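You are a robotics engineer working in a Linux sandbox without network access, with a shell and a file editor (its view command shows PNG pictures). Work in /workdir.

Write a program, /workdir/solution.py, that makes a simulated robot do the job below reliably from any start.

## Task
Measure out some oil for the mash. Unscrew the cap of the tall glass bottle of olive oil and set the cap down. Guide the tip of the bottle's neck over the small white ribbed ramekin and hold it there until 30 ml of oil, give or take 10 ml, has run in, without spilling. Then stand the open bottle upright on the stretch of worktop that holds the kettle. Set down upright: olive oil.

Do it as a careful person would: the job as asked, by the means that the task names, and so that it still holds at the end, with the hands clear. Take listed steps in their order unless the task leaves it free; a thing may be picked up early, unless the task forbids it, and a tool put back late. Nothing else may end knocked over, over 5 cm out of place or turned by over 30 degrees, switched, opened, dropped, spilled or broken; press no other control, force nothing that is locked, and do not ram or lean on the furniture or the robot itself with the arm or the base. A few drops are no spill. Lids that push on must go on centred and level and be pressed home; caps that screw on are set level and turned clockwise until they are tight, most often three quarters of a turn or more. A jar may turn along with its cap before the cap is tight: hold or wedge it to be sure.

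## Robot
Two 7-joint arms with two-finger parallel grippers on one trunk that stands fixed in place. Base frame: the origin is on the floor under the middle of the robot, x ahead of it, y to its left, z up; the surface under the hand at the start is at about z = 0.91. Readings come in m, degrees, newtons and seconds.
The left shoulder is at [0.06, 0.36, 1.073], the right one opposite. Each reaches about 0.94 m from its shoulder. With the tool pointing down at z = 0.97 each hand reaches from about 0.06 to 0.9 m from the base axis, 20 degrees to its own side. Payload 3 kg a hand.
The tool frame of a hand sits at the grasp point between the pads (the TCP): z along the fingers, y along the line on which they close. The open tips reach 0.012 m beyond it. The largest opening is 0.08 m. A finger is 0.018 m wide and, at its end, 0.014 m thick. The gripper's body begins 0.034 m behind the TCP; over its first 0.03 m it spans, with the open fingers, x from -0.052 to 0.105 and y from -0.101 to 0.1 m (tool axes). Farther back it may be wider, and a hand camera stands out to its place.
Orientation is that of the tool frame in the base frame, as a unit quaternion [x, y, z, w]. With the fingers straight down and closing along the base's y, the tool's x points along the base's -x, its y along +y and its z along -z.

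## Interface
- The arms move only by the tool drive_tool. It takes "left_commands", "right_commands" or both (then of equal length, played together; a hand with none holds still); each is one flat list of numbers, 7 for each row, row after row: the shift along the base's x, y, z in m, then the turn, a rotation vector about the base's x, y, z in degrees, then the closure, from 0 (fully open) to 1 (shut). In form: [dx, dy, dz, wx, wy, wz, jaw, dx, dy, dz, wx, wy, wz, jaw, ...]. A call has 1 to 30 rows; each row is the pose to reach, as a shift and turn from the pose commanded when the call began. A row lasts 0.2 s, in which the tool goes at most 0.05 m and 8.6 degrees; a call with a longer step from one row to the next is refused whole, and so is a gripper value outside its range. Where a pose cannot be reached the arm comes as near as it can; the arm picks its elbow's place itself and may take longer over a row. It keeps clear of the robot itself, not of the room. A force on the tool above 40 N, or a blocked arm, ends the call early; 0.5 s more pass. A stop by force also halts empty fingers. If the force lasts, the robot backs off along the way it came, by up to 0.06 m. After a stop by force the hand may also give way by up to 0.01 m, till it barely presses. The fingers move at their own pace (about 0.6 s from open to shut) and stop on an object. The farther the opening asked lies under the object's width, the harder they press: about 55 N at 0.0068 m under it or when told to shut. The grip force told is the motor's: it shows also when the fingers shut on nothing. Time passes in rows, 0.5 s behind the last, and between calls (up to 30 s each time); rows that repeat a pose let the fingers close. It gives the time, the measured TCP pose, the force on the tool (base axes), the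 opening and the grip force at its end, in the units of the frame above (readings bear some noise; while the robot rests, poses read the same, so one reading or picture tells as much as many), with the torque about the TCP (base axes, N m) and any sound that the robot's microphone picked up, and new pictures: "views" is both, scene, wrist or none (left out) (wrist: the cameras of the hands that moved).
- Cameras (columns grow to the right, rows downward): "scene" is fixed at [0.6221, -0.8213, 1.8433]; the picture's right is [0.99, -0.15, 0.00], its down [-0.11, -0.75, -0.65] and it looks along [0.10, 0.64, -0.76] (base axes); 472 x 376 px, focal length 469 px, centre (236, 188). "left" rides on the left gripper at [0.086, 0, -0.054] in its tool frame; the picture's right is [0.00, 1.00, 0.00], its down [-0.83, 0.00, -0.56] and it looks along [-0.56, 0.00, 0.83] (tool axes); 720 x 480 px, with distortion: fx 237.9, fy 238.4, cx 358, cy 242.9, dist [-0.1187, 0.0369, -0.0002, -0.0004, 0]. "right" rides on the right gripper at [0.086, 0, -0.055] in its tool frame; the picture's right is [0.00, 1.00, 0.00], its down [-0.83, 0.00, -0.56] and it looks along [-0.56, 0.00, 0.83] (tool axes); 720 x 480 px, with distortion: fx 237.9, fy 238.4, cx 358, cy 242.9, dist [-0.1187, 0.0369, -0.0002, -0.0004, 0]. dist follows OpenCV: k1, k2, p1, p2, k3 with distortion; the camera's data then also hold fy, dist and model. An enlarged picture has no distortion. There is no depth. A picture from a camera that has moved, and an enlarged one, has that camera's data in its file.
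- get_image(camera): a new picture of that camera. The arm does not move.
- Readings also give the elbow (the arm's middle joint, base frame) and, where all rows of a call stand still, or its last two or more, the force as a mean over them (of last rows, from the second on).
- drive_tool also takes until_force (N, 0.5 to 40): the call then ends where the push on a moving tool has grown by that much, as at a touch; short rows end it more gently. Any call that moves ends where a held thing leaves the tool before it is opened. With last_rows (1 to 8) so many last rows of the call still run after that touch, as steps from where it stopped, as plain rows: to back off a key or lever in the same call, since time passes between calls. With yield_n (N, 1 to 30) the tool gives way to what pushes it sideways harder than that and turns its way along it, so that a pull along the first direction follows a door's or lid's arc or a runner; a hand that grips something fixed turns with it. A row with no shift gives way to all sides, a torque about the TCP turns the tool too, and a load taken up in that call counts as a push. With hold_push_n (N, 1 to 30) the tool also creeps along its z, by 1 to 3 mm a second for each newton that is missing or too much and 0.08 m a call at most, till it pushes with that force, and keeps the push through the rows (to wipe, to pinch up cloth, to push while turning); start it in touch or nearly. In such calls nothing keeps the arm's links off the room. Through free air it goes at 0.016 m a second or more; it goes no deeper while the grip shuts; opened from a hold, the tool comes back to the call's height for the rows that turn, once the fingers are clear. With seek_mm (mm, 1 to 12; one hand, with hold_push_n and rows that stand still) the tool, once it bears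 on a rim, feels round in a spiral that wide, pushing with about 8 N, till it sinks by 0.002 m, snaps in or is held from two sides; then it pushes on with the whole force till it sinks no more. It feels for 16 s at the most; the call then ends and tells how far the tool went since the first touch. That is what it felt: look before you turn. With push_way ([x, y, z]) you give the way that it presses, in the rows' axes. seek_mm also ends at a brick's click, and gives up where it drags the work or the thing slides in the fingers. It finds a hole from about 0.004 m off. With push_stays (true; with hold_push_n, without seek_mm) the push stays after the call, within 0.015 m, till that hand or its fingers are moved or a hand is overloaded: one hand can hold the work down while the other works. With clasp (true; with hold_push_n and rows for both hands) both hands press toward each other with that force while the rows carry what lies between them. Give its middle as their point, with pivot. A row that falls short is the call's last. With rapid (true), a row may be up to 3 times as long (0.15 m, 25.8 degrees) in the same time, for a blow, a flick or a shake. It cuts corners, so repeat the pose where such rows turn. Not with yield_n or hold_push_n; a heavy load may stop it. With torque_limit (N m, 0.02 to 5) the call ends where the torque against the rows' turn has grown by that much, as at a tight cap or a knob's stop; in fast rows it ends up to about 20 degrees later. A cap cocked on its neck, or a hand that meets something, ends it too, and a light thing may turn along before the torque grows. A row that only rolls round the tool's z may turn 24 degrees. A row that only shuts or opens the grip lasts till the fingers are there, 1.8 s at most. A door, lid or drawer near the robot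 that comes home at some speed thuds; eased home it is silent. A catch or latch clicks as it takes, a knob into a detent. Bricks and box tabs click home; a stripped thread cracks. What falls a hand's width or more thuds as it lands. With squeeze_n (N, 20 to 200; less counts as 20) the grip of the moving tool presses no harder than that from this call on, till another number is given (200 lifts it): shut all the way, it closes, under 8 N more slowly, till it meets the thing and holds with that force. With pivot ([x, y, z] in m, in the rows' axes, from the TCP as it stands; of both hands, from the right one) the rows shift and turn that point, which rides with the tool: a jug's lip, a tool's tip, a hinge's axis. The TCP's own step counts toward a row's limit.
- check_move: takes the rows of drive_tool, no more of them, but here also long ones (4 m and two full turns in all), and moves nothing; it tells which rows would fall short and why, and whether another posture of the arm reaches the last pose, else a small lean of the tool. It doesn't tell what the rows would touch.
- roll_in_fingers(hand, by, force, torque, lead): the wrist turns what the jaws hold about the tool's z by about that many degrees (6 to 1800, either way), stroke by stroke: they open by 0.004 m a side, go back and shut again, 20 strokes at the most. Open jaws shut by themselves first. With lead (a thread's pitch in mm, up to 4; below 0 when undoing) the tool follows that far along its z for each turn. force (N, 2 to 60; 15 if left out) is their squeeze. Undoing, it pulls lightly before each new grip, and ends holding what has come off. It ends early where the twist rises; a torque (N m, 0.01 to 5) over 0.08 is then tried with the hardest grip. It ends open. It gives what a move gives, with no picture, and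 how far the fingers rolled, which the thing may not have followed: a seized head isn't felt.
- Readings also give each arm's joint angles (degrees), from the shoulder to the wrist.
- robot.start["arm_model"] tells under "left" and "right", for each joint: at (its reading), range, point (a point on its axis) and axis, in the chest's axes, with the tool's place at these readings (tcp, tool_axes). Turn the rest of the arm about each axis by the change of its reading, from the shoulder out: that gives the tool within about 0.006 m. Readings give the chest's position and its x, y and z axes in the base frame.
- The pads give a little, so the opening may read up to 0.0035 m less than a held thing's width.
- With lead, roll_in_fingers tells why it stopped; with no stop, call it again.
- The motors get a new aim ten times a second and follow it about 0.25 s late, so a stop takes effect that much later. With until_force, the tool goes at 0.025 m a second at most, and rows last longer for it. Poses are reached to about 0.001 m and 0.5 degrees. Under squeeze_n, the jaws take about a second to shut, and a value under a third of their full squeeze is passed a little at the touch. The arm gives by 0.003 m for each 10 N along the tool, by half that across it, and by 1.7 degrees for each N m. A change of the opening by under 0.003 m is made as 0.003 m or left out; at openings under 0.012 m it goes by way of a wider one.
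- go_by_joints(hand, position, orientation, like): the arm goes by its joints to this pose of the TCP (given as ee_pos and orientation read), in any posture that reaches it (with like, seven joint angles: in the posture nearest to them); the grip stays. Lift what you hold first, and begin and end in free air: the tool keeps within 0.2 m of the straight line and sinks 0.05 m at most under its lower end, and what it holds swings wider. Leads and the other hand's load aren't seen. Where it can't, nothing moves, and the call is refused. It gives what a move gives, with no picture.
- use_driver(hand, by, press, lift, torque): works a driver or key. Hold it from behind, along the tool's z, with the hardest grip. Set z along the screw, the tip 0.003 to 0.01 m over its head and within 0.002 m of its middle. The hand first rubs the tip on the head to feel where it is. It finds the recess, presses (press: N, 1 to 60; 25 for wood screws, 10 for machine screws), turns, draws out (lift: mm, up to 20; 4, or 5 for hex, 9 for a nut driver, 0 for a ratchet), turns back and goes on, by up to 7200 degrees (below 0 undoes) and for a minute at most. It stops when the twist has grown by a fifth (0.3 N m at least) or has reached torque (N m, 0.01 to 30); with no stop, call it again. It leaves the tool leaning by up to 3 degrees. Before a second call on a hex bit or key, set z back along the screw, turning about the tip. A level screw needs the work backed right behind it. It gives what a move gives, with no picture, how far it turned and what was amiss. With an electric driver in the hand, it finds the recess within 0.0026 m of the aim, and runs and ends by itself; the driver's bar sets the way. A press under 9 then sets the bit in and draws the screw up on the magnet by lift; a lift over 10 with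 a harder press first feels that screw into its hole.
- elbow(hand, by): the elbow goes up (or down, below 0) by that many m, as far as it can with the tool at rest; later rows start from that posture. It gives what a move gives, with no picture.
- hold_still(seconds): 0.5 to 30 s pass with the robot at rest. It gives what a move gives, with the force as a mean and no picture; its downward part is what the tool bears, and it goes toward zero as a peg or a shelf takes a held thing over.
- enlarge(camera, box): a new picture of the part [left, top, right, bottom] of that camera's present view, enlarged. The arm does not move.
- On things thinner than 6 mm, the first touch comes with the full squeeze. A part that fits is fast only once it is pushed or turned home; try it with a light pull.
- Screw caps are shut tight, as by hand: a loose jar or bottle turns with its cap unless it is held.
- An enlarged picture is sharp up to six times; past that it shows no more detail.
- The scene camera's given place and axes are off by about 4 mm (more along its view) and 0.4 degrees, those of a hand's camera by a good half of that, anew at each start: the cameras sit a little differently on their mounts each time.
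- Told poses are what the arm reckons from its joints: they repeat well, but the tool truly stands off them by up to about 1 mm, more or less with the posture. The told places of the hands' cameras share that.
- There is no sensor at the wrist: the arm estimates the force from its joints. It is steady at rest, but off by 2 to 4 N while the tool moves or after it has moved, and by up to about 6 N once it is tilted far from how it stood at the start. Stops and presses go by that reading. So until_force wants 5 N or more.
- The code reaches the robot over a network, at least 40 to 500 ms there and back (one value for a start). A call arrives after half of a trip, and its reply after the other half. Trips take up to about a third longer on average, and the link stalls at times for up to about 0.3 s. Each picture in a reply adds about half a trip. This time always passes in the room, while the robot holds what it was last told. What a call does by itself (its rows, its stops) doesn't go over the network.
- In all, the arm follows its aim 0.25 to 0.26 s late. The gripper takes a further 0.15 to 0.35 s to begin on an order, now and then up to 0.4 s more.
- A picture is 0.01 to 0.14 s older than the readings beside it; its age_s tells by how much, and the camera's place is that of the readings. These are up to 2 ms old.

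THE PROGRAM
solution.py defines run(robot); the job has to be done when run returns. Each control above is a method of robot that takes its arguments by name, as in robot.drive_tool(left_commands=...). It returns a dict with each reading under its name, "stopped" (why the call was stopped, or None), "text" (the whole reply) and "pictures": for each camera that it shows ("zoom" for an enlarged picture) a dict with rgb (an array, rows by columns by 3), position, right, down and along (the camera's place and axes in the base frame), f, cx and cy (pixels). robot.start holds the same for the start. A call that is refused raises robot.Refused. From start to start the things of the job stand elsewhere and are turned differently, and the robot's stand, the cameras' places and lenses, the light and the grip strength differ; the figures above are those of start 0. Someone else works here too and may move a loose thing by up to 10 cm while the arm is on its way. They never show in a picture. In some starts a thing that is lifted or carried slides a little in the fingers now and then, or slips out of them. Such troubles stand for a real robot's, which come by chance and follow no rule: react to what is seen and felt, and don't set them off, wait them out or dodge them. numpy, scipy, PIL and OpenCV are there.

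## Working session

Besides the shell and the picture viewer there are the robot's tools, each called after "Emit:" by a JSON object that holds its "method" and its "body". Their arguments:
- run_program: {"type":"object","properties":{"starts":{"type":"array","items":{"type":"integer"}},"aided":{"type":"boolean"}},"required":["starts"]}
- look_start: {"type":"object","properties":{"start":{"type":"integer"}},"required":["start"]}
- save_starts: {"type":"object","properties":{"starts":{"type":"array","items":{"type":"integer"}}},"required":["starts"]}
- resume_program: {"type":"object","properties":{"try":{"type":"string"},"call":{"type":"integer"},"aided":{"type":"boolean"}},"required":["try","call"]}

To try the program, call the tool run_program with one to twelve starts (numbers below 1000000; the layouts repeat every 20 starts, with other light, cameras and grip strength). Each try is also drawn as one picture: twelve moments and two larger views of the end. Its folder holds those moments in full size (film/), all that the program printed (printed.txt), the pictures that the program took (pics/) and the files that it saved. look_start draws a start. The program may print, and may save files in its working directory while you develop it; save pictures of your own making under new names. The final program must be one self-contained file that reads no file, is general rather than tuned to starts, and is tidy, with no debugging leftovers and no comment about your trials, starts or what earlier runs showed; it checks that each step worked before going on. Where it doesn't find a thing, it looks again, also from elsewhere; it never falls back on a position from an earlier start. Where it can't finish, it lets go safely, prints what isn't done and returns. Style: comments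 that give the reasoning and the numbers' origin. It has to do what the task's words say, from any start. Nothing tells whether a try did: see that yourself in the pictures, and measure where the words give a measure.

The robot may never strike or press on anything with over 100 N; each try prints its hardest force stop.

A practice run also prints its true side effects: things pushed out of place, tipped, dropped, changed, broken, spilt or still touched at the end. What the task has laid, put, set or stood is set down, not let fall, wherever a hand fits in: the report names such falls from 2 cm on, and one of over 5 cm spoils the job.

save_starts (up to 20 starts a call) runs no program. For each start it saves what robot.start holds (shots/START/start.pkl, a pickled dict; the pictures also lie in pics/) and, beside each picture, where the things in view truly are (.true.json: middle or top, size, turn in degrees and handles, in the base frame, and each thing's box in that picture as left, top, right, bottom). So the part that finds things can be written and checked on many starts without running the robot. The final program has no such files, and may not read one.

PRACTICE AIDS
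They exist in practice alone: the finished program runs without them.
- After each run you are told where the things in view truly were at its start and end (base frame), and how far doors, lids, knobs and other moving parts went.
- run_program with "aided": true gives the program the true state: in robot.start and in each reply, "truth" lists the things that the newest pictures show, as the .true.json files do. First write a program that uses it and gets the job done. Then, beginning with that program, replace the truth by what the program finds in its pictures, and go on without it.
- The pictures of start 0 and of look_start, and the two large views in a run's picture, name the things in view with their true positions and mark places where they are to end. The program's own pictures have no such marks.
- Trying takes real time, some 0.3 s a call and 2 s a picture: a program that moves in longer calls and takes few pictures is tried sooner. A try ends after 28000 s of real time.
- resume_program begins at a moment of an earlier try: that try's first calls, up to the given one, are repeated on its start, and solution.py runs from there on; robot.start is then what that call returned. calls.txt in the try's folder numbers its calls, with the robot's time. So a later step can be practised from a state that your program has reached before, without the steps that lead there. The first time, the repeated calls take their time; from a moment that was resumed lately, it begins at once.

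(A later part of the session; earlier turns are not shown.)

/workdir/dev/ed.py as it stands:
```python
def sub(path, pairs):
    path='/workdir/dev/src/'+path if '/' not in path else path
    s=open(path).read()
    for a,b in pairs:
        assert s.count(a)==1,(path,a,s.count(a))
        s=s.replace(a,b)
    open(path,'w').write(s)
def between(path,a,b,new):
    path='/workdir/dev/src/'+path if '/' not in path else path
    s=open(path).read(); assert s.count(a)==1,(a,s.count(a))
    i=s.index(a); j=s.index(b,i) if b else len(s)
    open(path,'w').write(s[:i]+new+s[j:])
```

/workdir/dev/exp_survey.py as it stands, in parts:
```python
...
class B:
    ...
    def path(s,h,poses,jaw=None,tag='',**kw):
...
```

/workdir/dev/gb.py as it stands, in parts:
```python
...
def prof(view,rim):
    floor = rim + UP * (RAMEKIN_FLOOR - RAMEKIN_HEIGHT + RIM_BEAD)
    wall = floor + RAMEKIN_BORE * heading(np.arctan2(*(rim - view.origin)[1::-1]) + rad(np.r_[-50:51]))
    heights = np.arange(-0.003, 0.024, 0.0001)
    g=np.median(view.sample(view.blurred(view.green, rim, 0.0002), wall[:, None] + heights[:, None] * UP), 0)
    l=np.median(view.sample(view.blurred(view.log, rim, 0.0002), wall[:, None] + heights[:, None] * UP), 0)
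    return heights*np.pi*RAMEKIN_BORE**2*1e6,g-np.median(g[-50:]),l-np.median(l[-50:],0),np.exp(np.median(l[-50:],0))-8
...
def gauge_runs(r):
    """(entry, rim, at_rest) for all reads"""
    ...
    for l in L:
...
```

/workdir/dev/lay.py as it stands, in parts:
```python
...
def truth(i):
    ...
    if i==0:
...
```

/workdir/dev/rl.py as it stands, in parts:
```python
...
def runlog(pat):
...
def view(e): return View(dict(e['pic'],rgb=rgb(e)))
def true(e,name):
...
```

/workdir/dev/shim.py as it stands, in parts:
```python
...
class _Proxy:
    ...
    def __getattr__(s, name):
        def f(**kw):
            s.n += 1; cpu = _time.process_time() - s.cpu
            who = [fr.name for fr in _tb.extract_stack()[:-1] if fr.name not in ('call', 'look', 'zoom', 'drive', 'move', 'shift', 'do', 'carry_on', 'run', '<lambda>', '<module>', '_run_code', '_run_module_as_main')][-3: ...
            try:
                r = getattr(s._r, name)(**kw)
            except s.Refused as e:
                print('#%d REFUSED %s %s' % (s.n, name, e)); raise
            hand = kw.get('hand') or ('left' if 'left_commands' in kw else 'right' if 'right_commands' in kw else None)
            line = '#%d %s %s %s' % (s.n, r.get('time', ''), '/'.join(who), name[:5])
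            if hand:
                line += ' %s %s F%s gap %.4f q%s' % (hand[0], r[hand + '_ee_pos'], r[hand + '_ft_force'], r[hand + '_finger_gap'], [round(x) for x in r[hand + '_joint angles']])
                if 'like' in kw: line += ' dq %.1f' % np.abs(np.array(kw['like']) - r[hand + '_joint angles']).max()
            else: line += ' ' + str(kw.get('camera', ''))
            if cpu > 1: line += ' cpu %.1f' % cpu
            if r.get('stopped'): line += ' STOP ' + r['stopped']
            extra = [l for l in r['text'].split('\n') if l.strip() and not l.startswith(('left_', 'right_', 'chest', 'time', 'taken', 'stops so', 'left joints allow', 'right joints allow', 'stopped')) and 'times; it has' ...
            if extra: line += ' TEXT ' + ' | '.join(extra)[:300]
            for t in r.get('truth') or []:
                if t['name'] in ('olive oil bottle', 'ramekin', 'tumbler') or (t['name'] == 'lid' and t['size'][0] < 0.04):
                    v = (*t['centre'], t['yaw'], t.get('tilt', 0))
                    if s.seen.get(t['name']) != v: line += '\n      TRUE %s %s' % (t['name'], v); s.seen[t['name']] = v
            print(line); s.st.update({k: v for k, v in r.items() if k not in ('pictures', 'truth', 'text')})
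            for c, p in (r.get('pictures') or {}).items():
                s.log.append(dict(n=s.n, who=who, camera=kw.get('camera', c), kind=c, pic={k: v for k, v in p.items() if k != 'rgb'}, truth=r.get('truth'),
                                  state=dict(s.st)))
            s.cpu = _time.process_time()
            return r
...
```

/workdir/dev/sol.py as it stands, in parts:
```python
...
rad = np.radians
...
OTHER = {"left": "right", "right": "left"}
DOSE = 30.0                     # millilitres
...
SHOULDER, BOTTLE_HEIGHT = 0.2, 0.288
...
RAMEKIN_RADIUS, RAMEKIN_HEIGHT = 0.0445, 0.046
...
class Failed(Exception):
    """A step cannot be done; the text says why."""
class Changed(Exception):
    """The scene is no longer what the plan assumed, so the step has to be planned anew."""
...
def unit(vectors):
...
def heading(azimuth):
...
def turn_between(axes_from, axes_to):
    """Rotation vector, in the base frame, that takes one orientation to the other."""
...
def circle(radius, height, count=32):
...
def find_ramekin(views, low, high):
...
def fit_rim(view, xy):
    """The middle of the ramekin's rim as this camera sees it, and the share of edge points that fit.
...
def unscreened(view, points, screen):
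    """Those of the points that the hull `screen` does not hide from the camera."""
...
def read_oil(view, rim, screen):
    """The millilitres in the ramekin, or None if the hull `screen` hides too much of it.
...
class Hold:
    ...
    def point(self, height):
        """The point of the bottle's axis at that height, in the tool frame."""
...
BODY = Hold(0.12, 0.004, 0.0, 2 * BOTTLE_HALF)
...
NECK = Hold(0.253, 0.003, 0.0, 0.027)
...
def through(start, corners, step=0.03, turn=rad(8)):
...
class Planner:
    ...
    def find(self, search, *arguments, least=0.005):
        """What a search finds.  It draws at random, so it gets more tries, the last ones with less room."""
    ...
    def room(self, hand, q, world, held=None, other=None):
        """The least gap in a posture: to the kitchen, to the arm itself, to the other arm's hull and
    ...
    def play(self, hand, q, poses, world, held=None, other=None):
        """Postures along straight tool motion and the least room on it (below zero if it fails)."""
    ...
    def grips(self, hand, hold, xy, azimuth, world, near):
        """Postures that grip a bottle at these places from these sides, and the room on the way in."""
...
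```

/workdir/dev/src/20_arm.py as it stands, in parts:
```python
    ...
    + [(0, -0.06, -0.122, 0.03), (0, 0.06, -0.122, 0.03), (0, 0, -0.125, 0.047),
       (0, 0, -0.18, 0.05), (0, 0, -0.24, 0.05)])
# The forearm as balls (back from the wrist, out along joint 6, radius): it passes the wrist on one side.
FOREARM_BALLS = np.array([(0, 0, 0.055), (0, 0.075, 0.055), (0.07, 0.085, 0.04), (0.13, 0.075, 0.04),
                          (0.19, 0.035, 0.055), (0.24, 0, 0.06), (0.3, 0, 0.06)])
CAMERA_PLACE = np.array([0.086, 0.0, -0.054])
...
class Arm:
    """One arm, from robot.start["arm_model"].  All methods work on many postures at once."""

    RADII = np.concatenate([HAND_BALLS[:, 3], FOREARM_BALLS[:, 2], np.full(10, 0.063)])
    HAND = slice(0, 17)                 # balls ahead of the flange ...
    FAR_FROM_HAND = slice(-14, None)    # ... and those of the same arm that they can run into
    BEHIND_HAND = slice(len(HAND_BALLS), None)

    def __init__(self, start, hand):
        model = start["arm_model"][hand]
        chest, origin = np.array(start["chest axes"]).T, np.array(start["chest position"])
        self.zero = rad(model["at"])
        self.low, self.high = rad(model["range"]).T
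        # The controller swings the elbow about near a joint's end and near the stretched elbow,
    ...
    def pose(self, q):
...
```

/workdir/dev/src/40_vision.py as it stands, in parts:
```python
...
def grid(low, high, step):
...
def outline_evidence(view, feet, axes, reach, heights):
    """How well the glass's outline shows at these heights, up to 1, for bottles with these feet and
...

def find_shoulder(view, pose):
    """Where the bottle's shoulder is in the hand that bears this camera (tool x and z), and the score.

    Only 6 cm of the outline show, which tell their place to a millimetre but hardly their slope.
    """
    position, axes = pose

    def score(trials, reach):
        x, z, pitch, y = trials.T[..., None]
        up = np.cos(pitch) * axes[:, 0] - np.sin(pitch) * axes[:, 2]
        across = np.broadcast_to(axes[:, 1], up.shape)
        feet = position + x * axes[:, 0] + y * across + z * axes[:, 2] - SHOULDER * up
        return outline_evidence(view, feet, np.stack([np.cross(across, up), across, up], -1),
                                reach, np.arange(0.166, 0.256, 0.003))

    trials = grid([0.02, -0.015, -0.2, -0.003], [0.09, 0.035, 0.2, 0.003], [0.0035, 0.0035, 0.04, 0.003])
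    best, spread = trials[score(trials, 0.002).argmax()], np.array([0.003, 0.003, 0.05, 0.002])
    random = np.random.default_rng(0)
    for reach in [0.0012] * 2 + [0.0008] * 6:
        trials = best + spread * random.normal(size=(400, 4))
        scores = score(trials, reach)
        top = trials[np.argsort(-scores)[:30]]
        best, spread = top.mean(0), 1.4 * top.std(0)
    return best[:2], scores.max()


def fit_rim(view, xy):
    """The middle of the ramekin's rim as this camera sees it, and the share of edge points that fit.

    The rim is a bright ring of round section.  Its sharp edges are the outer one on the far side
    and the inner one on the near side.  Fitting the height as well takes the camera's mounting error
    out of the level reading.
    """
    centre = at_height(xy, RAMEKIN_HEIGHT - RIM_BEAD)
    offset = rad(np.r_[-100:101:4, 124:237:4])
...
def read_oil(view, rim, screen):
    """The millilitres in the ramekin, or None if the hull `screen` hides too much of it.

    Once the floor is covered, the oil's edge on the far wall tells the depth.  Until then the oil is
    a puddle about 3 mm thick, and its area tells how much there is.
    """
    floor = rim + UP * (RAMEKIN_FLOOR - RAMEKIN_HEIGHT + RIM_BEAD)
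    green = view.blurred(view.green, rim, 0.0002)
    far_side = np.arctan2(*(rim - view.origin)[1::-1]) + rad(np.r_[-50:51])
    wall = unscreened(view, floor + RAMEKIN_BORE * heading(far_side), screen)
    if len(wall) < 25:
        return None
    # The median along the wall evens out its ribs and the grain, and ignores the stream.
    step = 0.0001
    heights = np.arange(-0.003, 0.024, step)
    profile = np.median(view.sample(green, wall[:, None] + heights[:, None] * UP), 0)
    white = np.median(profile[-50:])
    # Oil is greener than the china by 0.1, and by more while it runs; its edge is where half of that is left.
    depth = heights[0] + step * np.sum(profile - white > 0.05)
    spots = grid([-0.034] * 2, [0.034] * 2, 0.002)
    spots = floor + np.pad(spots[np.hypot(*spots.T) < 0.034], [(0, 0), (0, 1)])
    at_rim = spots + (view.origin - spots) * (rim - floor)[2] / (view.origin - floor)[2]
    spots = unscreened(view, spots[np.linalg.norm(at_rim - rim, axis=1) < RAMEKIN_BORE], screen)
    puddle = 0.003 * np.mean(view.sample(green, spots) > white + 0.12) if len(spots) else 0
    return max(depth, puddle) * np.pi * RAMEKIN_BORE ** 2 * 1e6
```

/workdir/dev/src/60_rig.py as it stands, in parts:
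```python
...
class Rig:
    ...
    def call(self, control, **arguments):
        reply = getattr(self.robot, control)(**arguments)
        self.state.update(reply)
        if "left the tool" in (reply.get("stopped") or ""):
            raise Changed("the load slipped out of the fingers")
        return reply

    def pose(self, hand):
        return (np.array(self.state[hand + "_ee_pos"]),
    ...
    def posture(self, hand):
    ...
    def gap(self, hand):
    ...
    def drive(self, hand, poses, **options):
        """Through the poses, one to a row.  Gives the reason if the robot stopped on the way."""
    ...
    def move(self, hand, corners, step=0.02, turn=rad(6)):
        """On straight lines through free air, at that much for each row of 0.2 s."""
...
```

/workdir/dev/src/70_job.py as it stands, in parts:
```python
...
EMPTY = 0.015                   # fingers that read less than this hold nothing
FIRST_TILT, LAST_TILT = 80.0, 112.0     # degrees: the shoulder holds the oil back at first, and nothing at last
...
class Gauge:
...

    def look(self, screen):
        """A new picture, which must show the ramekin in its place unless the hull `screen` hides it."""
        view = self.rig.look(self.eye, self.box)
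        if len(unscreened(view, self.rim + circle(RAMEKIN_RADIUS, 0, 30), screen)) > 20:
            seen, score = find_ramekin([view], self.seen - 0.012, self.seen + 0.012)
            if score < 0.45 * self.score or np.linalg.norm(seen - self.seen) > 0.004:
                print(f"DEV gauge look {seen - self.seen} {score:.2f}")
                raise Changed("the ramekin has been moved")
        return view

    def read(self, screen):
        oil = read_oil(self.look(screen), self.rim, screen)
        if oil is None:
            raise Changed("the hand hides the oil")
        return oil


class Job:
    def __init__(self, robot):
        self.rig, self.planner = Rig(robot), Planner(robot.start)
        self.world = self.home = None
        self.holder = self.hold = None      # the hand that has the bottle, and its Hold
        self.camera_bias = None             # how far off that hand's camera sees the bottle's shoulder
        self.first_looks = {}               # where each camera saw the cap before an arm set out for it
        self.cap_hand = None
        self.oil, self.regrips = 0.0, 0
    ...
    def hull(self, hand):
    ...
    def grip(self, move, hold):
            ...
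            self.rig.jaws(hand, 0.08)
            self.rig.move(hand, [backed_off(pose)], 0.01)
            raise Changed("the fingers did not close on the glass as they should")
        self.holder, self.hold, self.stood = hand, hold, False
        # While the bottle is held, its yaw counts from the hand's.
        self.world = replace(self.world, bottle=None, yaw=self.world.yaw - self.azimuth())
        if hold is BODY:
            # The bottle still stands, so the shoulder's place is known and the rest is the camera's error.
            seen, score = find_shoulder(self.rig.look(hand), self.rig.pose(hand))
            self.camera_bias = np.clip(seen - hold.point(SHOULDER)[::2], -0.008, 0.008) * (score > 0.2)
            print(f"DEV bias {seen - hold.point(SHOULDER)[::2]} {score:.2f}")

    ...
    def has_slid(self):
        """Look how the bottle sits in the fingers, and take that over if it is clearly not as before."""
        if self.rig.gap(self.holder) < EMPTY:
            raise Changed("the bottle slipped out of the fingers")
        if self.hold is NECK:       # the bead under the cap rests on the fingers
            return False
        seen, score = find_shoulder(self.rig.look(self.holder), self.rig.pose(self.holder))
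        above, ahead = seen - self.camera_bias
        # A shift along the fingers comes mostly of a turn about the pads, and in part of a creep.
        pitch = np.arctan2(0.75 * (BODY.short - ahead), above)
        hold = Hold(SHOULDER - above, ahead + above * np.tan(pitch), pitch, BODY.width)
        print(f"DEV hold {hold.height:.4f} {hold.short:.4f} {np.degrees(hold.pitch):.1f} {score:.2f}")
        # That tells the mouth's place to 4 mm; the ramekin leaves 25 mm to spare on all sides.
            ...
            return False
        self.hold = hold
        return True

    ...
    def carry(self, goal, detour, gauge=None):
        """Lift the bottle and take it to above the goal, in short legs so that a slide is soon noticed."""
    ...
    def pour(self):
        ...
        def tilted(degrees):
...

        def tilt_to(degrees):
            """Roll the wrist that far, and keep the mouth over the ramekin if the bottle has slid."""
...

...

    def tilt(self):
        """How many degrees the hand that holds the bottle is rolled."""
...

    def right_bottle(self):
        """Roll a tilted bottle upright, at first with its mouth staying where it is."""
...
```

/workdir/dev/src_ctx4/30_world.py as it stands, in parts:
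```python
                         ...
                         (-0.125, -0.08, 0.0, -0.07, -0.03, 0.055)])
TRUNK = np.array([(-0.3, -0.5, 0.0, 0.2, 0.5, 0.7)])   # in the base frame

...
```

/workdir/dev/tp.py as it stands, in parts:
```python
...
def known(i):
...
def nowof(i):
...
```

View /workdir/dev/a.png

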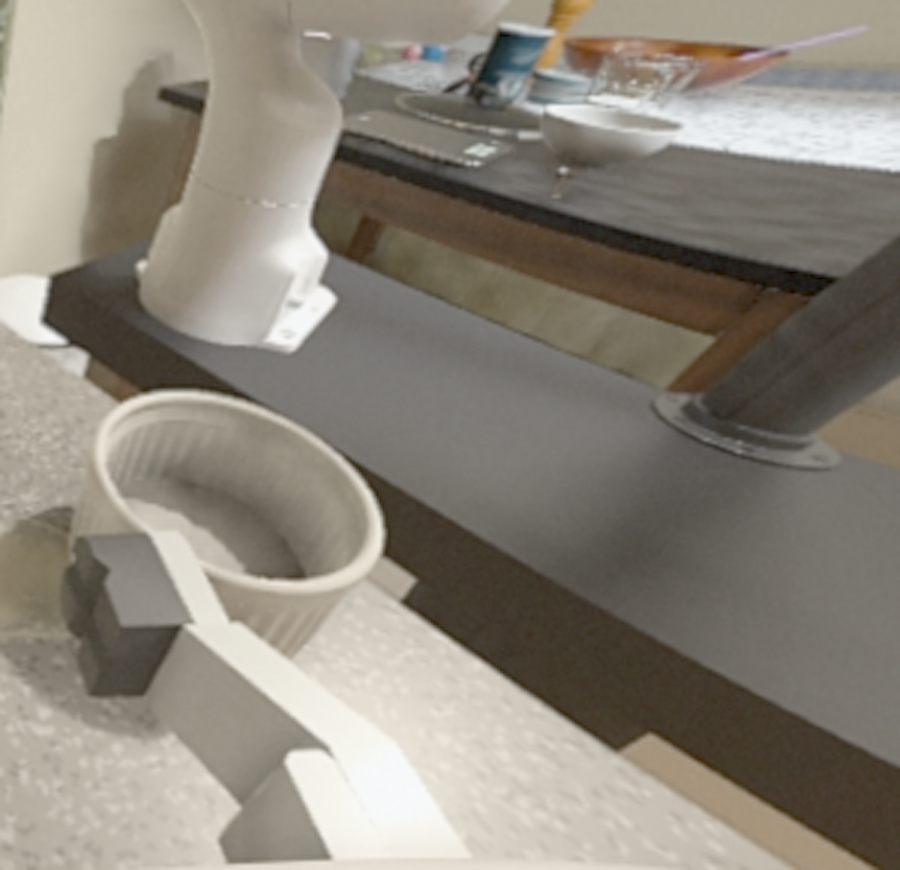

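```bash
cd /workdir; cp -r dev/src dev/src_ctx5; cat > /tmp/e.py <<'E'
import sys; sys.path.insert(0,'dev')
from ed import *
sub('20_arm.py',[("(0, 0, -0.18, 0.05), (0, 0, -0.24, 0.05)])","(0, 0, -0.175, 0.05), (0, 0, -0.22, 0.05), (0, 0, -0.265, 0.048)])"),
 ("(0.19, 0.035, 0.055), (0.24, 0, 0.06), (0.3, 0, 0.06)])","(0.19, 0.035, 0.055), (0.24, 0, 0.06), (0.3, 0, 0.06), (0.35, 0, 0.06)])"),
 ("slice(-14, None)","slice(-15, None)")])
sub('30_world.py',[("TRUNK = np.array([(-0.3, -0.5, 0.0, 0.2, 0.5, 0.7)])   # in the base frame",
 "# The robot's own platform and the mast between its arms, in the base frame.\nTRUNK = np.array([(-0.3, -0.5, 0.0, 0.2, 0.5, 0.7), (-0.3, -0.1, 0.0, 0.04, 0.1, 2.0)])")])
between('40_vision.py','    # Oil is greener than the china by 0.1','    spots = grid([-0.034]','''    # Oil is greener than the china by 0.1, by more while it runs, and by as little as 0.04 at rest in
    # deep shade; bare china varies by 0.015.  The edge is where half of the colour is left.
    greener, depth = profile - white, 0.0
    if greener.max() > 0.03:
        depth = heights[np.argmax((heights > heights[greener.argmax()]) & (greener < min(0.05, greener.max() / 2)))]
''')
sub('40_vision.py',[('''    step = 0.0001
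    heights = np.arange(-0.003, 0.024, step)
''','''    heights = np.arange(-0.003, 0.024, 0.0001)
''')])
between('40_vision.py','def find_shoulder','def fit_rim','''def find_shoulder(view, pose, expected):
    """Where the bottle's shoulder is in the hand that bears this camera (tool x and z), and the score.

    Only 6 cm of the outline show, which tell their place to a millimetre but hardly their slope.
    """
    position, axes = pose

    def score(trials, reach):
        x, z, pitch, y = trials.T[..., None]
        up = np.cos(pitch) * axes[:, 0] - np.sin(pitch) * axes[:, 2]
        across = np.broadcast_to(axes[:, 1], up.shape)
        feet = position + x * axes[:, 0] + y * across + z * axes[:, 2] - SHOULDER * up
        return outline_evidence(view, feet, np.stack([np.cross(across, up), across, up], -1),
                                reach, np.arange(0.166, 0.256, 0.003))

    def climb(best):
        random, spread = np.random.default_rng(0), np.array([0.003, 0.003, 0.05, 0.002])
        for reach in [0.0012] * 2 + [0.0008] * 6:
            trials = best + spread * random.normal(size=(300, 4))
            scores = score(trials, reach)
            top = trials[np.argsort(-scores)[:25]]
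            best, spread = top.mean(0), 1.4 * top.std(0)
        return best[:2], scores.max()

    trials = grid([0.02, -0.015, -0.2, -0.003], [0.09, 0.035, 0.2, 0.003], [0.0035, 0.0035, 0.04, 0.003])
    found, stayed = climb(trials[score(trials, 0.002).argmax()]), climb(np.array([*expected, 0, 0]))
    # Edges in the room behind the glass can mimic a slide, so that has to fit clearly better.
    return found if found[1] > stayed[1] + 0.05 else stayed


''')
E
python3 /tmp/e.py; sh dev/build.sh
cat > dev/ts.py <<'E'
"""offline test of find_shoulder on logged has_slid pictures"""
import sys,time; sys.path.insert(0,'/workdir/dev')
from rl import *
from multiprocessing import Pool
def one(d):
    L=[e for e in runlog(d) if e['who'][-1]=='has_slid' or (e['who'][-1]=='grip' and e['state'][e['camera']+'_finger_gap']<.07 and e['state'][e['camera']+'_finger_gap']>.05)]
    out=[]; exp=None
    for e in L:
        h=e['camera']; st=e['state']; pose=(np.array(st[h+'_ee_pos']),Rotation.from_quat(st[h+'_orientation']).as_matrix())
        if e['who'][-1]=='grip': exp=BODY.point(SHOULDER)[::2]
        t=time.process_time(); s,sc=find_shoulder(view(e),pose,exp); dt=time.process_time()-t
        tr=true(e,'olive oil bottle'); 
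        c=(np.array(tr['centre'])-pose[0])@pose[1] if tr else np.full(3,np.nan)
        out.append((e['n'],e['who'][-1]=='grip',*(s*1e3),sc,c[0]*1e3+56,c[2]*1e3,dt))
        if sc>.2 and (np.linalg.norm(s-exp)>.008 or e['who'][-1]=='grip'): exp=s
    return d,np.array(out)
if __name__=='__main__':
  ds=sorted(sum((glob.glob('/workdir/runs/%s*'%p) for p in sys.argv[1:]),[]))
  for d,o in Pool(4).map(one,ds):
    if not len(o): continue
    err=o[:,2]-o[:,5]
    print(d.split('/')[-1],len(o),'score %.2f..%.2f'%(o[:,4].min(),o[:,4].max()),'x err %.1f..%.1f'%(np.nanmin(err),np.nanmax(err)),'z %.1f..%.1f'%(o[:,3].min(),o[:,3].max()),'true x %.0f..%.0f'%(np.nanmin(o[:,5]),np.nanmax(o[:,5])),'dt %.2f'%o[:,7].mean())
    for r in o[np.abs(err-np.nanmedian(err))>5]: print('    ',r.round(2))
E
nproc; python3 dev/ts.py 024 025
```

```text
2
024_start0 36 score 0.29..0.48 x err -0.6..2.0 z 4.5..7.1 true x 80..81 dt 0.35
024_start3 25 score 0.45..0.56 x err 1.4..3.2 z 6.5..8.5 true x 73..80 dt 0.34
025_start2 25 score 0.39..0.52 x err 2.7..4.3 z 6.4..8.2 true x 79..80 dt 0.34
025_start4 73 score 0.32..0.47 x err -1.8..2.0 z 1.0..4.0 true x 80..83 dt 0.35
025_start6 26 score 0.38..0.47 x err 3.6..5.3 z 4.5..6.3 true x 78..80 dt 0.36
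025_start7 22 score 0.41..0.54 x err 0.0..1.5 z 3.5..6.0 true x 74..81 dt 0.36
025_start8 29 score 0.37..0.46 x err 3.0..5.0 z -0.1..1.8 true x 79..81 dt 0.35
025_start9 32 score 0.31..0.70 x err -2.7..1.8 z 0.1..6.2 true x 38..81 dt 0.35
```

```bash
cd /workdir; cat > /tmp/r.py <<'E'
import sys; sys.path.insert(0,'dev')
from gb import *
none=(np.array([[9.,9,9]]),np.array([.01]))
for r in ('025_start4','025_start2','025_start6','025_start7','025_start9','024_start0','024_start3'):
    print(r,' '.join(('=' if rest else '')+'%.0f'%read_oil(view(e),rim,none) for e,rim,rest in gauge_runs(r)))
E
python3 /tmp/r.py
```

```text
025_start4 =0 0 0 0 0 0 0 0 0 0 0 0 1 10 13 18 21 25 27 =30 30 32 31 30 30 =34 35 36 35 40 =42 40 40 44 =42 43 42 42 42 48 =47 47 47 47 52 =50 49 50 49 56 =55 53 54 53 53 60 =58 57 59 64 =61 61 61 61 65 =63 63 63 63 64 70 =68 69 69 73 =71
025_start2 =0 0 0 0 0 0 0 0 0 0 0 0 0 0 0 5 11 13 20 20 22 25 26 29 =27
025_start6 =0 0 0 0 0 0 0 0 0 0 0 0 0 0 0 0 6 12 13 19 25 =25 25 26 25 25 25 25 25 25 25 25 25 25 25 25 25 25 32 =35
025_start7 =0 0 0 0 0 0 0 0 0 0 0 0 0 0 0 2 7 11 13 19 23 24 26 27 28 30 =29
025_start9 =0 0 0 0 0 0 0 0 0 0 0 0 0 0 0 0 0 6 12 19 24 =27
024_start0 =0 0 =0 0 0 0 0 =0 0 0 0 =0 0 0 0 0 0 0 0 0 0 0 0 0 0 0 2 6 9 12 16 20 21 23 25 25 26 29 =30
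024_start3 =0 0 0 0 0 0 0 0 0 0 0 0 0 0 0 0 3 6 9 12 16 18 22 23 24 26 =24
```

```bash
cd /workdir; cat > /tmp/r.py <<'E'
import sys,time; sys.path.insert(0,'dev')
from gb import *
for r in ('025_start4','025_start2','025_start6','025_start7','025_start8','025_start9','024_start0','024_start3'):
    out=[]; ref=None
    for e in runlog(r):
        if e['who'][-1]=='__init__':
            v=view(e); t=true(e,'ramekin'); xy=np.array(t['centre'][:2]) if t else None
            if xy is None: continue
            seen,sc=find_ramekin([v],xy-.016,xy+.016); ref,share=fit_rim(v,seen); out.append([(0,share,sc,0,0)])
        elif e['kind']=='zoom' and e['who'][-1] in('read','carry','tilt_to') and ref is not None:
            v=view(e); t0=time.process_time(); rim,share=fit_rim(v,seen); dt=time.process_time()-t0
            s2,sc=find_ramekin([v],seen-.012,seen+.012)
            out[-1].append((np.linalg.norm(np.cross(rim-ref,unit(ref-v.origin)))*1e3,share,sc,np.linalg.norm(s2-seen)*1e3,dt))
    for o in out:
        o=np.array(o); print(r,len(o),'shift max %.2f share %.2f min %.2f score %.2f min %.2f ring shift %.1f dt %.3f'%(o[:,0].max(),o[0,1],o[:,1].min(),o[0,2],o[:,2].min(),o[:,3].max(),o[:,4].max()))
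E
python3 /tmp/r.py
```

```text
025_start4 4 shift max 0.15 share 0.78 min 0.72 score 0.90 min 0.65 ring shift 4.4 dt 0.017
025_start4 56 shift max 0.18 share 0.81 min 0.80 score 0.67 min 0.64 ring shift 4.1 dt 0.016
025_start4 42 shift max 0.14 share 0.96 min 0.86 score 0.64 min 0.57 ring shift 2.3 dt 0.018
025_start2 31 shift max 1.01 share 0.79 min 0.62 score 0.96 min 0.69 ring shift 1.9 dt 0.019
025_start6 49 shift max 0.23 share 0.62 min 0.60 score 0.46 min 0.37 ring shift 0.9 dt 0.023
025_start7 33 shift max 0.50 share 0.66 min 0.54 score 0.91 min 0.80 ring shift 0.7 dt 0.035
025_start8 34 shift max 0.58 share 0.70 min 0.56 score 0.76 min 0.74 ring shift 2.3 dt 0.050
025_start9 1 shift max 0.00 share 0.74 min 0.74 score 0.63 min 0.63 ring shift 0.0 dt 0.000
025_start9 1 shift max 0.00 share 0.80 min 0.80 score 0.81 min 0.81 ring shift 0.0 dt 0.000
025_start9 30 shift max 0.31 share 0.88 min 0.85 score 0.72 min 0.71 ring shift 1.3 dt 0.017
024_start0 51 shift max 0.22 share 0.84 min 0.71 score 0.77 min 0.72 ring shift 3.3 dt 0.021
024_start3 2 shift max 0.56 share 0.95 min 0.93 score 0.88 min 0.86 ring shift 0.7 dt 0.013
024_start3 33 shift max 0.11 share 0.89 min 0.76 score 0.89 min 0.71 ring shift 1.2 dt 0.014
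```

```bash
cd /workdir; cat > /tmp/r.py <<'E'
import sys,time; sys.path.insert(0,'dev')
from gb import *
rg=np.random.default_rng(0); o=[]
for r in ('025_start4','025_start2','025_start6','025_start7','025_start8','025_start9','024_start0','024_start3'):
    for e in runlog(r):
        if e['who'][-1]=='__init__':
            v=view(e); t=true(e,'ramekin')
            if not t: continue
            xy=np.array(t['centre'][:2]); seen,sc=find_ramekin([v],xy-.016,xy+.016); ref,share=fit_rim(v,seen)
            for d in (.003,.006,.01,.02,.04,.07):
              for k in range(6):
                off=heading(rg.uniform(0,7))*d
                try: rim,share=fit_rim(v,seen+off[:2])
                except Exception as x: print('exc',x); continue
                o.append((d,np.linalg.norm(np.cross(rim-ref-off,unit(ref-v.origin)))*1e3,share))
o=np.array(o)
for d in np.unique(o[:,0]):
    a=o[o[:,0]==d]; print(d,'shift pct',np.percentile(a[:,1],[0,10,50]).round(1),'share pct',np.percentile(a[:,2],[50,90,100]).round(2),'missed',np.mean((a[:,1]<1.5)&(a[:,2]>.4)).round(2))
E
python3 /tmp/r.py
```

```text
0.003 shift pct [0.2 2.3 2.6] share pct [0.79 0.92 0.98] missed 0.06
0.006 shift pct [0.7 1.7 4.6] share pct [0.61 0.91 0.98] missed 0.01
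0.01 shift pct [0.2 0.7 2.4] share pct [0.38 0.51 0.96] missed 0.04
0.02 shift pct [0.4 0.8 2.6] share pct [0.38 0.44 0.49] missed 0.12
0.04 shift pct [0.3 0.9 2.6] share pct [0.38 0.48 0.68] missed 0.06
0.07 shift pct [0.2 1.6 3.7] share pct [0.45 0.66 0.75] missed 0.05
```

```bash
cd /workdir; cat > /tmp/e.py <<'E'
import sys; sys.path.insert(0,'dev')
from ed import *
sub('60_rig.py',[('''            raise Changed("the load slipped out of the fingers")
''','''            raise Changed("the load slipped out of the fingers")
        if "leant on something" in reply["text"]:
            raise Changed("an arm touched something")
''')])
J='70_job.py'
between(J,'    def look(self, screen):','class Job:','''    def look(self, screen):
        """A new picture, which must show the ramekin in its place unless the hull `screen` hides it."""
        view = self.rig.look(self.eye, self.box)
        if len(unscreened(view, self.rim + circle(RAMEKIN_RADIUS, 0, 30), screen)) > 20:
            # The ring tells a large move, though shadows shift it by 4 mm; the rim's fit tells a small one.
            seen, score = find_ramekin([view], self.seen - 0.012, self.seen + 0.012)
            shift = np.linalg.norm(np.cross(fit_rim(view, self.seen)[0] - self.rim, unit(self.rim - view.origin)))
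            if score < 0.45 * self.score or np.linalg.norm(seen - self.seen) > 0.008 or shift > 0.002:
                print(f"DEV gauge look {seen - self.seen} {score:.2f} {shift:.4f}")
                raise Changed("the ramekin has been moved")
        return view

    def read(self, screen, before):
        """The millilitres in the ramekin.  Oil does not vanish, but its colour may fade out of sight."""
        oil = read_oil(self.look(screen), self.rim, screen)
        if oil is None:
            raise Changed("the hand hides the oil")
        return oil if oil > before / 2 else before


''')
sub(J,[('seen, score = find_shoulder(self.rig.look(hand), self.rig.pose(hand))','seen, score = find_shoulder(self.rig.look(hand), self.rig.pose(hand), hold.point(SHOULDER)[::2])'),
 ('seen, score = find_shoulder(self.rig.look(self.holder), self.rig.pose(self.holder))',
  'seen, score = find_shoulder(self.rig.look(self.holder), self.rig.pose(self.holder),\n                                    self.hold.point(SHOULDER)[::2] + self.camera_bias)')])
between(J,'        def tilt_to(degrees):','    def tilt(self):','''        def keep_mouth_over(degrees):
            """Make up for a slide of the bottle, if the rest of the pour still has room then."""
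            while self.has_slid():
                way = through(self.rig.pose(hand), [tilted(degrees), tilted(100)])
                if planner.play(hand, self.rig.posture(hand), way, self.world, self.hold.balls, self.hull(eye))[1] < 0:
                    raise Changed("the bottle slid in the fingers")
                self.rig.move(hand, [tilted(degrees)], 0.012)

        def tilt_to(degrees):
            way = [tilted(between) for between in np.arange(self.tilt() + 10, degrees, 10)] + [tilted(degrees)]
            self.rig.move(hand, way, 0.012, rad(4))
            gauge.look(self.hull(hand))
            keep_mouth_over(degrees)

        self.carry(tilted(1e-6), plan.detour, gauge)
        tilt_to(self.next_tilt - 12)
        self.oil = gauge.read(self.hull(hand), self.oil)
        for _ in range(4):
            if self.oil > DOSE - 5:     # topping up adds 5 to 10 ml at the least
                break
            tilt_to(self.next_tilt)
            try:
                self.meter(gauge, tilted, keep_mouth_over)
            finally:
                if self.rig.gap(hand) > EMPTY:
                    self.rig.drive(hand, through(self.rig.pose(hand), [tilted(self.tilt() - 14)], 0.02, rad(7)))
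            self.rig.call("hold_still", seconds=2.0)    # for the last drops, and for the oil to settle
            self.oil = gauge.read(self.hull(hand), self.oil)
            print(f"DEV oil {self.oil:.1f}")
        self.poured = abs(self.oil - DOSE) < 10
        if not self.poured:
            raise Failed(f"there are {self.oil:.0f} ml in the ramekin")
        self.right_bottle()

    def meter(self, gauge, tilted, keep_mouth_over):
        """Tilt on in small steps until oil runs, and hold until it is time to stop.

        The thick oil comes 2 to 3 s after the tilt allows it.  Each degree then lets out about 22 ml,
        at first 4 ml a second and ever more slowly.
        """
        hand, tilt, readings, stepped = self.holder, self.next_tilt, [], self.rig.state["time"]
        while tilt < LAST_TILT:
            now, oil = self.rig.state["time"], gauge.read(self.hull(hand), self.oil)
            rate = lead = 0.0
            if readings:
                then, before = next((entry for entry in readings[::-1] if now - entry[0] > 2.0), readings[0])
                rate = max(oil - before, 0) / (now - then)
                # A round takes 0.6 s and 2.5 trips over the link, and oil runs on for about one trip.
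                # With half a round on top, stopping now and after the next look miss by the same.
                period = min(now - readings[-1][0], 2.2)
                lead = (period - 0.6) / 2.5 + period / 2
            readings.append((now, oil))
            self.oil, self.next_tilt = oil, max(tilt - 1, FIRST_TILT)
            print(f"DEV t {now:.1f} tilt {tilt:.1f} {self.tilt():.2f} oil {oil:.1f} rate {rate:.1f} lead {lead:.1f}")
            if oil + rate * lead >= DOSE:
                break
            dry = oil < 1
            if dry or (rate < 0.5 and now - stepped > 3):
                if oil > DOSE - 5:      # it has all but stopped close enough: a step would bring 10 ml more
                    break
                # With the bottle under half full, nothing runs before 88 degrees.
                step = 0.5 if not dry else 0.6 if tilt > 88 else 1.5
                (p0, r0), (p1, r1) = tilted(tilt), tilted(tilt + step)
                row = [*(p1 - p0).tolist(), *np.degrees(turn_between(r0, r1)).tolist(), 1.0]
                self.rig.call("drive_tool", **{hand + "_commands": row * 3})
                tilt, stepped = tilt + step, self.rig.state["time"]
                if dry:
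                    keep_mouth_over(tilt)
            else:
                self.rig.call("hold_still", seconds=0.5)

''')
E
python3 /tmp/e.py; sed -i "s/print('#%d REFUSED %s %s' % (s.n, name, e)); raise/print('#%d REFUSED %s %s %s %s' % (s.n, name, e, kw.get('hand'), np.round(kw.get('like', [])))); raise/" dev/shim.py; sh dev/build.sh; cat dev/tp.py; time python3 dev/tp.py 0 20
```

```text
import sys,time; sys.path.insert(0,'/workdir/dev')
from lay import *; from sol import *
np.set_printoptions(suppress=True,precision=3,linewidth=200)
TUM=[(.658,-.2),(.745,-.2),(.518,-.2),(.686,-.147),(.608,-.2),(.66,-.2),(.601,-.2),(.56,-.2),(.575,-.2),(.606,-.2),(.534,-.2),(.753,-.2),(.529,-.2),(.692,-.239),(.729,-.2),(.62,-.2),(.736,-.2),(.689,-.144),(.744,-.2),(.534,-.2)]
def known(i):
    s,th=truth(i); yw=th['right kitchen unit worktop']['top'][1]; g=lambda n:np.array(th[n]['centre'][:2])
    return World(np.array([.478,yw-.261]),np.array([.898,yw-.073]),np.array(TUM[i])+[0,yw],g('ramekin'),g('olive oil bottle'),rad(th['olive oil bottle']['yaw']-90))
def random_world(seed):
    r=np.random.default_rng(seed); yw=r.choice([-.099,-.149,-.199])
    while 1:
        k=np.array([.898,yw-.073]); t=np.array([r.uniform(.52,.76),yw-r.choice([.2,.2,.2,.15,.24])])
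        b=np.array([r.uniform(.52,.81),yw+r.uniform(-.15,.24)]); m=np.array([r.uniform(.53,.78),yw+r.uniform(-.08,.23)])
        w=World(np.array([.478,yw-.261]),k,t)
        if .11<np.linalg.norm(b-m)<.32 and w.distance(at_height(b,.05),False)>.055 and w.distance(at_height(m,.03),False)>.06:
            return replace(w,ramekin=m,bottle=b,yaw=r.uniform(0,6.28))
def nowof(i):
    st=survey(i)[-1][4]; return {h:rad(st[h+'_joint angles']) for h in OTHER}
D=lambda q:np.degrees(q).round().astype(int)
if __name__=='__main__':
    a,b=map(int,sys.argv[1:3])
    for n in range(a,b):
        w=known(n) if n<20 else random_world(n); P=Planner(truth(n%20)[0]); now=nowof(n%20)
        t=time.time(); m=P.grip_for_job(w,now,True); t1=time.time()-t; s=''
        if m is None:
            m=P.move_by_neck(w,now,True)
            s='NONE' if m is None else 'neck -> %s az %d %s'%(m.place,np.degrees(wrap(m.azimuth)),m.detour)
        t2=time.time()-t
        if m:
            arm=P.arms[m.hand]; p,R=arm.pose(m.grip); pre=arm.follow(m.grip,straight((p,R),backed_off((p,R))))[0][-1]
            r=P.route(m.hand,now[m.hand],pre,w,None,P.hull(OTHER[m.hand],now[OTHER[m.hand]]))
            s='%s az %d %s route %s '%(m.hand,np.degrees(np.arctan2(R[1,2],R[0,2])),D(m.grip),r and len(r))+s
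        print(n,w.bottle,w.ramekin,'%.1f %.1f %.1f'%(t1,t2,time.time()-t),s,flush=True)
0 [ 0.734 -0.205] [0.737 0.039] 0.2 4.6 4.9 right az -75 [ 59  43 -41  78 -61  91 -69] route 3 neck -> [ 0.626 -0.121] az -82 (0.035, 0)
1 [ 0.605 -0.04 ] [ 0.696 -0.24 ] 2.2 2.2 2.4 left az 17 [  48   25    4  113 -106   78  -41] route 2 
2 [ 0.738 -0.226] [ 0.581 -0.098] 0.2 5.6 5.8 left az -8 [  42   47    5   60 -114   41  -65] route 2 neck -> [ 0.625 -0.242] az 15 (0.035, 0)
3 [0.579 0.043] [ 0.754 -0.005] 1.6 1.6 1.8 left az 37 [ 33  24  20 117 -95  96 -41] route 2 
4 [ 0.721 -0.234] [ 0.602 -0.127] 0.2 0.4 0.4 NONE
5 [ 0.642 -0.133] [0.765 0.094] 2.0 2.0 2.4 left az 16 [  44   39   12   91 -108   80  -50] route 3 
6 [ 0.668 -0.253] [0.566 0.074] 0.2 5.1 5.2 left az -70 [ 41  37   2  73 123  34  51] route 2 neck -> [ 0.612 -0.218] az -73 (0.035, 0)
7 [ 0.664 -0.147] [ 0.532 -0.103] 0.2 3.7 4.1 right az -60 [ 37  22   3  99 -85  99 -59] route 3 neck -> [ 0.623 -0.197] az -34 (0.035, 0)
8 [ 0.503 -0.121] [0.69  0.055] 1.9 1.9 4.2 right az -85 [ 67  34 -20 101 -50 115 -42] route 4 
9 [0.632 0.14 ] [ 0.527 -0.144] 4.6 4.6 5.6 right az -11 [  23   43   40   97 -125   88  -53] route 4 
10 [ 0.617 -0.077] [0.673 0.059] 5.6 14.0 14.2 left az -125 [ 11  40  13  73  77 100  68] route 3 neck -> [ 0.619 -0.075] az -107 (0.035, 0)
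11 [ 0.59  -0.092] [ 0.736 -0.029] 1.9 1.9 3.4 right az -67 [ 44  34   6  98 -75 111 -45] route 3 
12 [ 0.657 -0.22 ] [ 0.628 -0.032] 2.7 2.7 2.9 left az -110 [ 37  59 -12  58 104  85  64] route 3 
13 [ 0.768 -0.089] [ 0.658 -0.119] 0.3 5.1 5.2 right az -36 [ 47  28 -16  91 -94  68 -60] route 3 neck -> [ 0.606 -0.007] az -44 (0.035, -0.07)
14 [ 0.66  -0.126] [ 0.674 -0.263] 1.8 1.8 2.1 left az 15 [  48   39    5   91 -107   75  -49] route 3 
15 [ 0.632 -0.059] [0.758 0.042] 1.8 1.8 2.0 left az -3 [  42   22    3  116 -131   60  -31] route 2 
16 [ 0.75  -0.087] [ 0.61  -0.106] 0.2 4.7 4.9 left az -60 [ 16  30  18  85 121  35  44] route 2 neck -> [ 0.621 -0.219] az -66 (0.035, 0.07)
17 [ 0.807 -0.098] [ 0.713 -0.216] 0.2 6.6 6.8 left az -57 [ 34  40  -7  69 124  36  56] route 2 neck -> [ 0.615 -0.073] az -58 (0.035, 0)
18 [ 0.722 -0.193] [0.652 0.066] 0.3 5.7 5.7 left az -60 [ 17  41  32  70 121  19  35] route 1 neck -> [ 0.628 -0.144] az -72 (0.035, 0)
19 [ 0.646 -0.335] [ 0.645 -0.088] 0.2 4.0 4.3 right az -71 [ 13  10  12 116 -88  96 -54] route 2 neck -> [ 0.628 -0.264] az -74 (0.035, 0)
real	1m28.977s
user	1m7.110s
sys	0m14.883s
```

```bash
cd /workdir; cat > /tmp/r.py <<'E'
import sys,time; sys.path.insert(0,'dev')
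from tp import *
n=4; w=known(n); now=nowof(n); P=Planner(truth(n)[0]); free=replace(w,bottle=None)
for hand in OTHER:
    az=P.random.uniform(-np.pi,np.pi,3000); q,room=P.grips(hand,NECK,np.tile(w.bottle,(3000,1)),az,free,now[hand])
    print(hand,[(int(np.degrees(az[i])),round(room[i],3)) for i in np.argsort(-room)[:8]],(room>.014).mean(),(room>.007).mean())
for seed in range(3):
    P.random=np.random.default_rng(seed+1); t=time.time()
    m=P.find(P.move_by_neck,w,now,True,least=.007); print(m and (m.hand,m.place,m.detour),round(time.time()-t,1))
E
python3 /tmp/r.py
```

```text
left [(-23, np.float64(0.014)), (0, np.float64(0.014)), (-2, np.float64(0.014)), (4, np.float64(0.014)), (-3, np.float64(0.014)), (-8, np.float64(0.014)), (-1, np.float64(0.014)), (-28, np.float64(0.014))] 0.0023333333333333335 0.08133333333333333
right [(-19, np.float64(0.014)), (-27, np.float64(0.014)), (-34, np.float64(0.014)), (-26, np.float64(0.014)), (-49, np.float64(0.014)), (33, np.float64(0.014)), (35, np.float64(0.014)), (-30, np.float64(0.014))] 0.001 0.118
('left', array([ 0.594, -0.001]), (0.035, -0.07)) 4.2
('right', array([0.593, 0.003]), (0.035, -0.07)) 4.9
('right', array([0.593, 0.004]), (0.035, -0.07)) 4.4
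```

Emit:
{"method": "run_program", "body": {"starts": [4,8,1,5,10,11], "aided": true}}

```text
start 4: the program ran to its end; ended at 244 s after 176 calls; force stops 0; side effects: none; picture: runs/026_start4/film.png
truly, at the start (base frame, m): olive oil bottle middle [0.721, -0.234, 1.054], turned 134.0 degrees; ramekin middle [0.602, -0.127, 0.933], turned 160.0 degrees; right kitchen unit worktop top [0.788, -0.099, 0.91], turned -90.0 degrees; lid middle [0.721, -0.234, 1.191], turned 134.0 degrees; tumbler middle [0.607, -0.3, 0.956], turned -180.0 degrees
truly, at the end (base frame, m): olive oil bottle middle [0.568, 0.02, 1.054], turned 102.0 degrees; ramekin middle [0.602, -0.127, 0.933], turned 160.0 degrees; right kitchen unit worktop top [0.788, -0.099, 0.91], turned -90.0 degrees
truly, parts that move: kettle switch turns from 0 (shut) to 14 (open) degrees: 0 at the start, 0 to 0 on the way, 0 at the end; kettle lid turns from 0 (shut) to 82 (open) degrees: -0 at the start, -0 to -0 on the way, -0 at the end; kitchen unit cupboard drawer slides from 0 (shut) to 475 (open) mm: 0 at the start, 0 to 0 on the way, 0 at the end; microwave door turns from 0 (shut) to 100 (open) degrees: 0 at the start, 0 to 0 on the way, 0 at the end; microwave turntable turns from 0 (shut) to 90 (open) degrees: 0 at the start, 0 to 0 on the way, 0 at the end
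Planning anew: the bottle now stands where there is room to work.
Done: 31 ml of oil are in the ramekin, and the open bottle stands on the worktop.

start 8: the program ran to its end; ended at 58 s after 43 calls; force stops 0; side effects: none; picture: runs/026_start8/film.png
truly, at the start (base frame, m): olive oil bottle middle [0.503, -0.121, 1.054], turned 95.0 degrees; ramekin middle [0.69, 0.055, 0.933], turned -31.0 degrees; right kitchen unit worktop top [0.788, -0.149, 0.91], turned -90.0 degrees; lid middle [0.503, -0.121, 1.191], turned 95.0 degrees; tumbler middle [0.578, -0.35, 0.956], turned 180.0 degrees
truly, at the end (base frame, m): olive oil bottle middle [0.503, -0.121, 1.054], turned 95.0 degrees; ramekin middle [0.69, 0.055, 0.933], turned -31.0 degrees; right kitchen unit worktop top [0.788, -0.149, 0.91], turned -90.0 degrees; lid middle [0.503, -0.121, 1.191], turned 95.0 degrees
truly, parts that move: right wall cupboard cupboard door turns from 0 (shut) to 94 (open) degrees: 0 at the start, 0 to 0 on the way, 0 at the end; kettle switch turns from 0 (shut) to 14 (open) degrees: 0 at the start, 0 to 0 on the way, 0 at the end; kettle lid turns from 0 (shut) to 82 (open) degrees: -0 at the start, -0 to -0 on the way, -0 at the end; microwave door turns from 0 (shut) to 100 (open) degrees: 0 at the start, 0 to 0 on the way, 0 at the end
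Giving up: the bottle was not found standing on the worktop.
Not done: unscrewing the cap; setting the cap down; measuring the oil (0 ml so far); standing the bottle.

start 1: the program ran to its end; ended at 185 s after 151 calls; force stops 0; side effects: none; picture: runs/026_start1/film.png
truly, at the start (base frame, m): olive oil bottle middle [0.605, -0.04, 1.054], turned -72.0 degrees; ramekin middle [0.696, -0.24, 0.933], turned -104.0 degrees; right kitchen unit worktop top [0.788, -0.199, 0.91], turned -90.0 degrees; lid middle [0.605, -0.04, 1.191], turned -72.0 degrees; kettle lid middle [0.899, -0.275, 1.125], turned to -0.0 degrees (shut 0.0, open 82.0); tumbler middle [0.744, -0.4, 0.956], turned 180.0 degrees
truly, at the end (base frame, m): olive oil bottle middle [0.632, -0.105, 1.054], turned -66.0 degrees; ramekin middle [0.696, -0.24, 0.933], turned -104.0 degrees; right kitchen unit worktop top [0.788, -0.199, 0.91], turned -90.0 degrees
truly, parts that move: kettle lid turns from 0 (shut) to 82 (open) degrees: -0 at the start, -0 to -0 on the way, -0 at the end; tap spout turns from 0 (shut) to 60 (open) degrees: 0 at the start, 0 to 0 on the way, 0 at the end; kitchen unit cupboard drawer slides from 0 (shut) to 475 (open) mm: 0 at the start, 0 to 0 on the way, 0 at the end; kettle switch turns from 0 (shut) to 14 (open) degrees: 0 at the start, 0 to 0 on the way, 0 at the end; microwave door turns from 0 (shut) to 100 (open) degrees: 0 at the start, 0 to 0 on the way, 0 at the end
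Done: 27 ml of oil are in the ramekin, and the open bottle stands on the worktop.

start 5: the program ran to its end; ended at 241 s after 185 calls; force stops 0; side effects: none; picture: runs/026_start5/film.png
truly, at the start (base frame, m): olive oil bottle middle [0.642, -0.133, 1.054], turned -73.0 degrees; ramekin middle [0.765, 0.094, 0.933], turned -39.0 degrees; right kitchen unit worktop top [0.788, -0.099, 0.91], turned -90.0 degrees; lid middle [0.642, -0.133, 1.191], turned -73.0 degrees
truly, at the end (base frame, m): olive oil bottle middle [0.733, -0.053, 1.054], turned -103.0 degrees; ramekin middle [0.765, 0.094, 0.933], turned -39.0 degrees; right kitchen unit worktop top [0.788, -0.099, 0.91], turned -90.0 degrees
truly, parts that move: kettle switch turns from 0 (shut) to 14 (open) degrees: 0 at the start, 0 to 0 on the way, 0 at the end; kitchen unit cupboard drawer slides from 0 (shut) to 475 (open) mm: 0 at the start, 0 to 0 on the way, 0 at the end; kettle lid turns from 0 (shut) to 82 (open) degrees: -0 at the start, -0 to -0 on the way, -0 at the end; tap spout turns from 0 (shut) to 60 (open) degrees: 0 at the start, 0 to 0 on the way, 0 at the end
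Planning anew: the ramekin has been moved.
Planning anew: the ramekin has been moved.
Done: 28 ml of oil are in the ramekin, and the open bottle stands on the worktop.

start 10: the program ran to its end; ended at 200 s after 157 calls; force stops 0; side effects: none; picture: runs/026_start10/film.png
truly, at the start (base frame, m): olive oil bottle middle [0.617, -0.077, 1.054], turned 162.0 degrees; ramekin middle [0.673, 0.059, 0.933], turned 178.0 degrees; right kitchen unit worktop top [0.788, -0.099, 0.91], turned -90.0 degrees; lid middle [0.617, -0.077, 1.191], turned 162.0 degrees; tumbler middle [0.535, -0.3, 0.956], turned 180.0 degrees; kettle lid middle [0.899, -0.175, 1.125], turned to -0.0 degrees (shut 0.0, open 82.0)
truly, at the end (base frame, m): olive oil bottle middle [0.617, -0.077, 1.054], turned 162.0 degrees; ramekin middle [0.673, 0.059, 0.933], turned 178.0 degrees; right kitchen unit worktop top [0.788, -0.099, 0.91], turned -90.0 degrees; lid middle [0.617, -0.077, 1.191], turned 162.0 degrees
truly, parts that move: kettle lid turns from 0 (shut) to 82 (open) degrees: -0 at the start, -0 to -0 on the way, -0 at the end
Planning anew: the bottle is no longer where it stood.
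Planning anew: the bottle is no longer where it stood.
Planning anew: the bottle is no longer where it stood.
Planning anew: the bottle is no longer where it stood.
Giving up: the scene kept changing.
Not done: unscrewing the cap; setting the cap down; measuring the oil (0 ml so far); standing the bottle.

start 11: the program ran to its end; ended at 172 s after 209 calls; force stops 0; side effects: none; picture: runs/026_start11/film.png
truly, at the start (base frame, m): olive oil bottle middle [0.59, -0.092, 1.054], turned 23.0 degrees; ramekin middle [0.736, -0.029, 0.933], turned -67.0 degrees; right kitchen unit worktop top [0.788, -0.149, 0.91], turned -90.0 degrees; lid middle [0.59, -0.092, 1.191], turned 23.0 degrees
truly, at the end (base frame, m): olive oil bottle middle [0.59, -0.092, 1.054], turned 23.0 degrees; ramekin middle [0.736, -0.029, 0.933], turned -67.0 degrees; right kitchen unit worktop top [0.788, -0.149, 0.91], turned -90.0 degrees; lid middle [0.59, -0.092, 1.191], turned 23.0 degrees
Planning anew: the bottle is no longer where it stood.
Planning anew: the bottle is no longer where it stood.
Planning anew: the bottle is no longer where it stood.
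Planning anew: the bottle is no longer where it stood.
Giving up: the scene kept changing.
Not done: unscrewing the cap; setting the cap down; measuring the oil (0 ml so far); standing the bottle.
```

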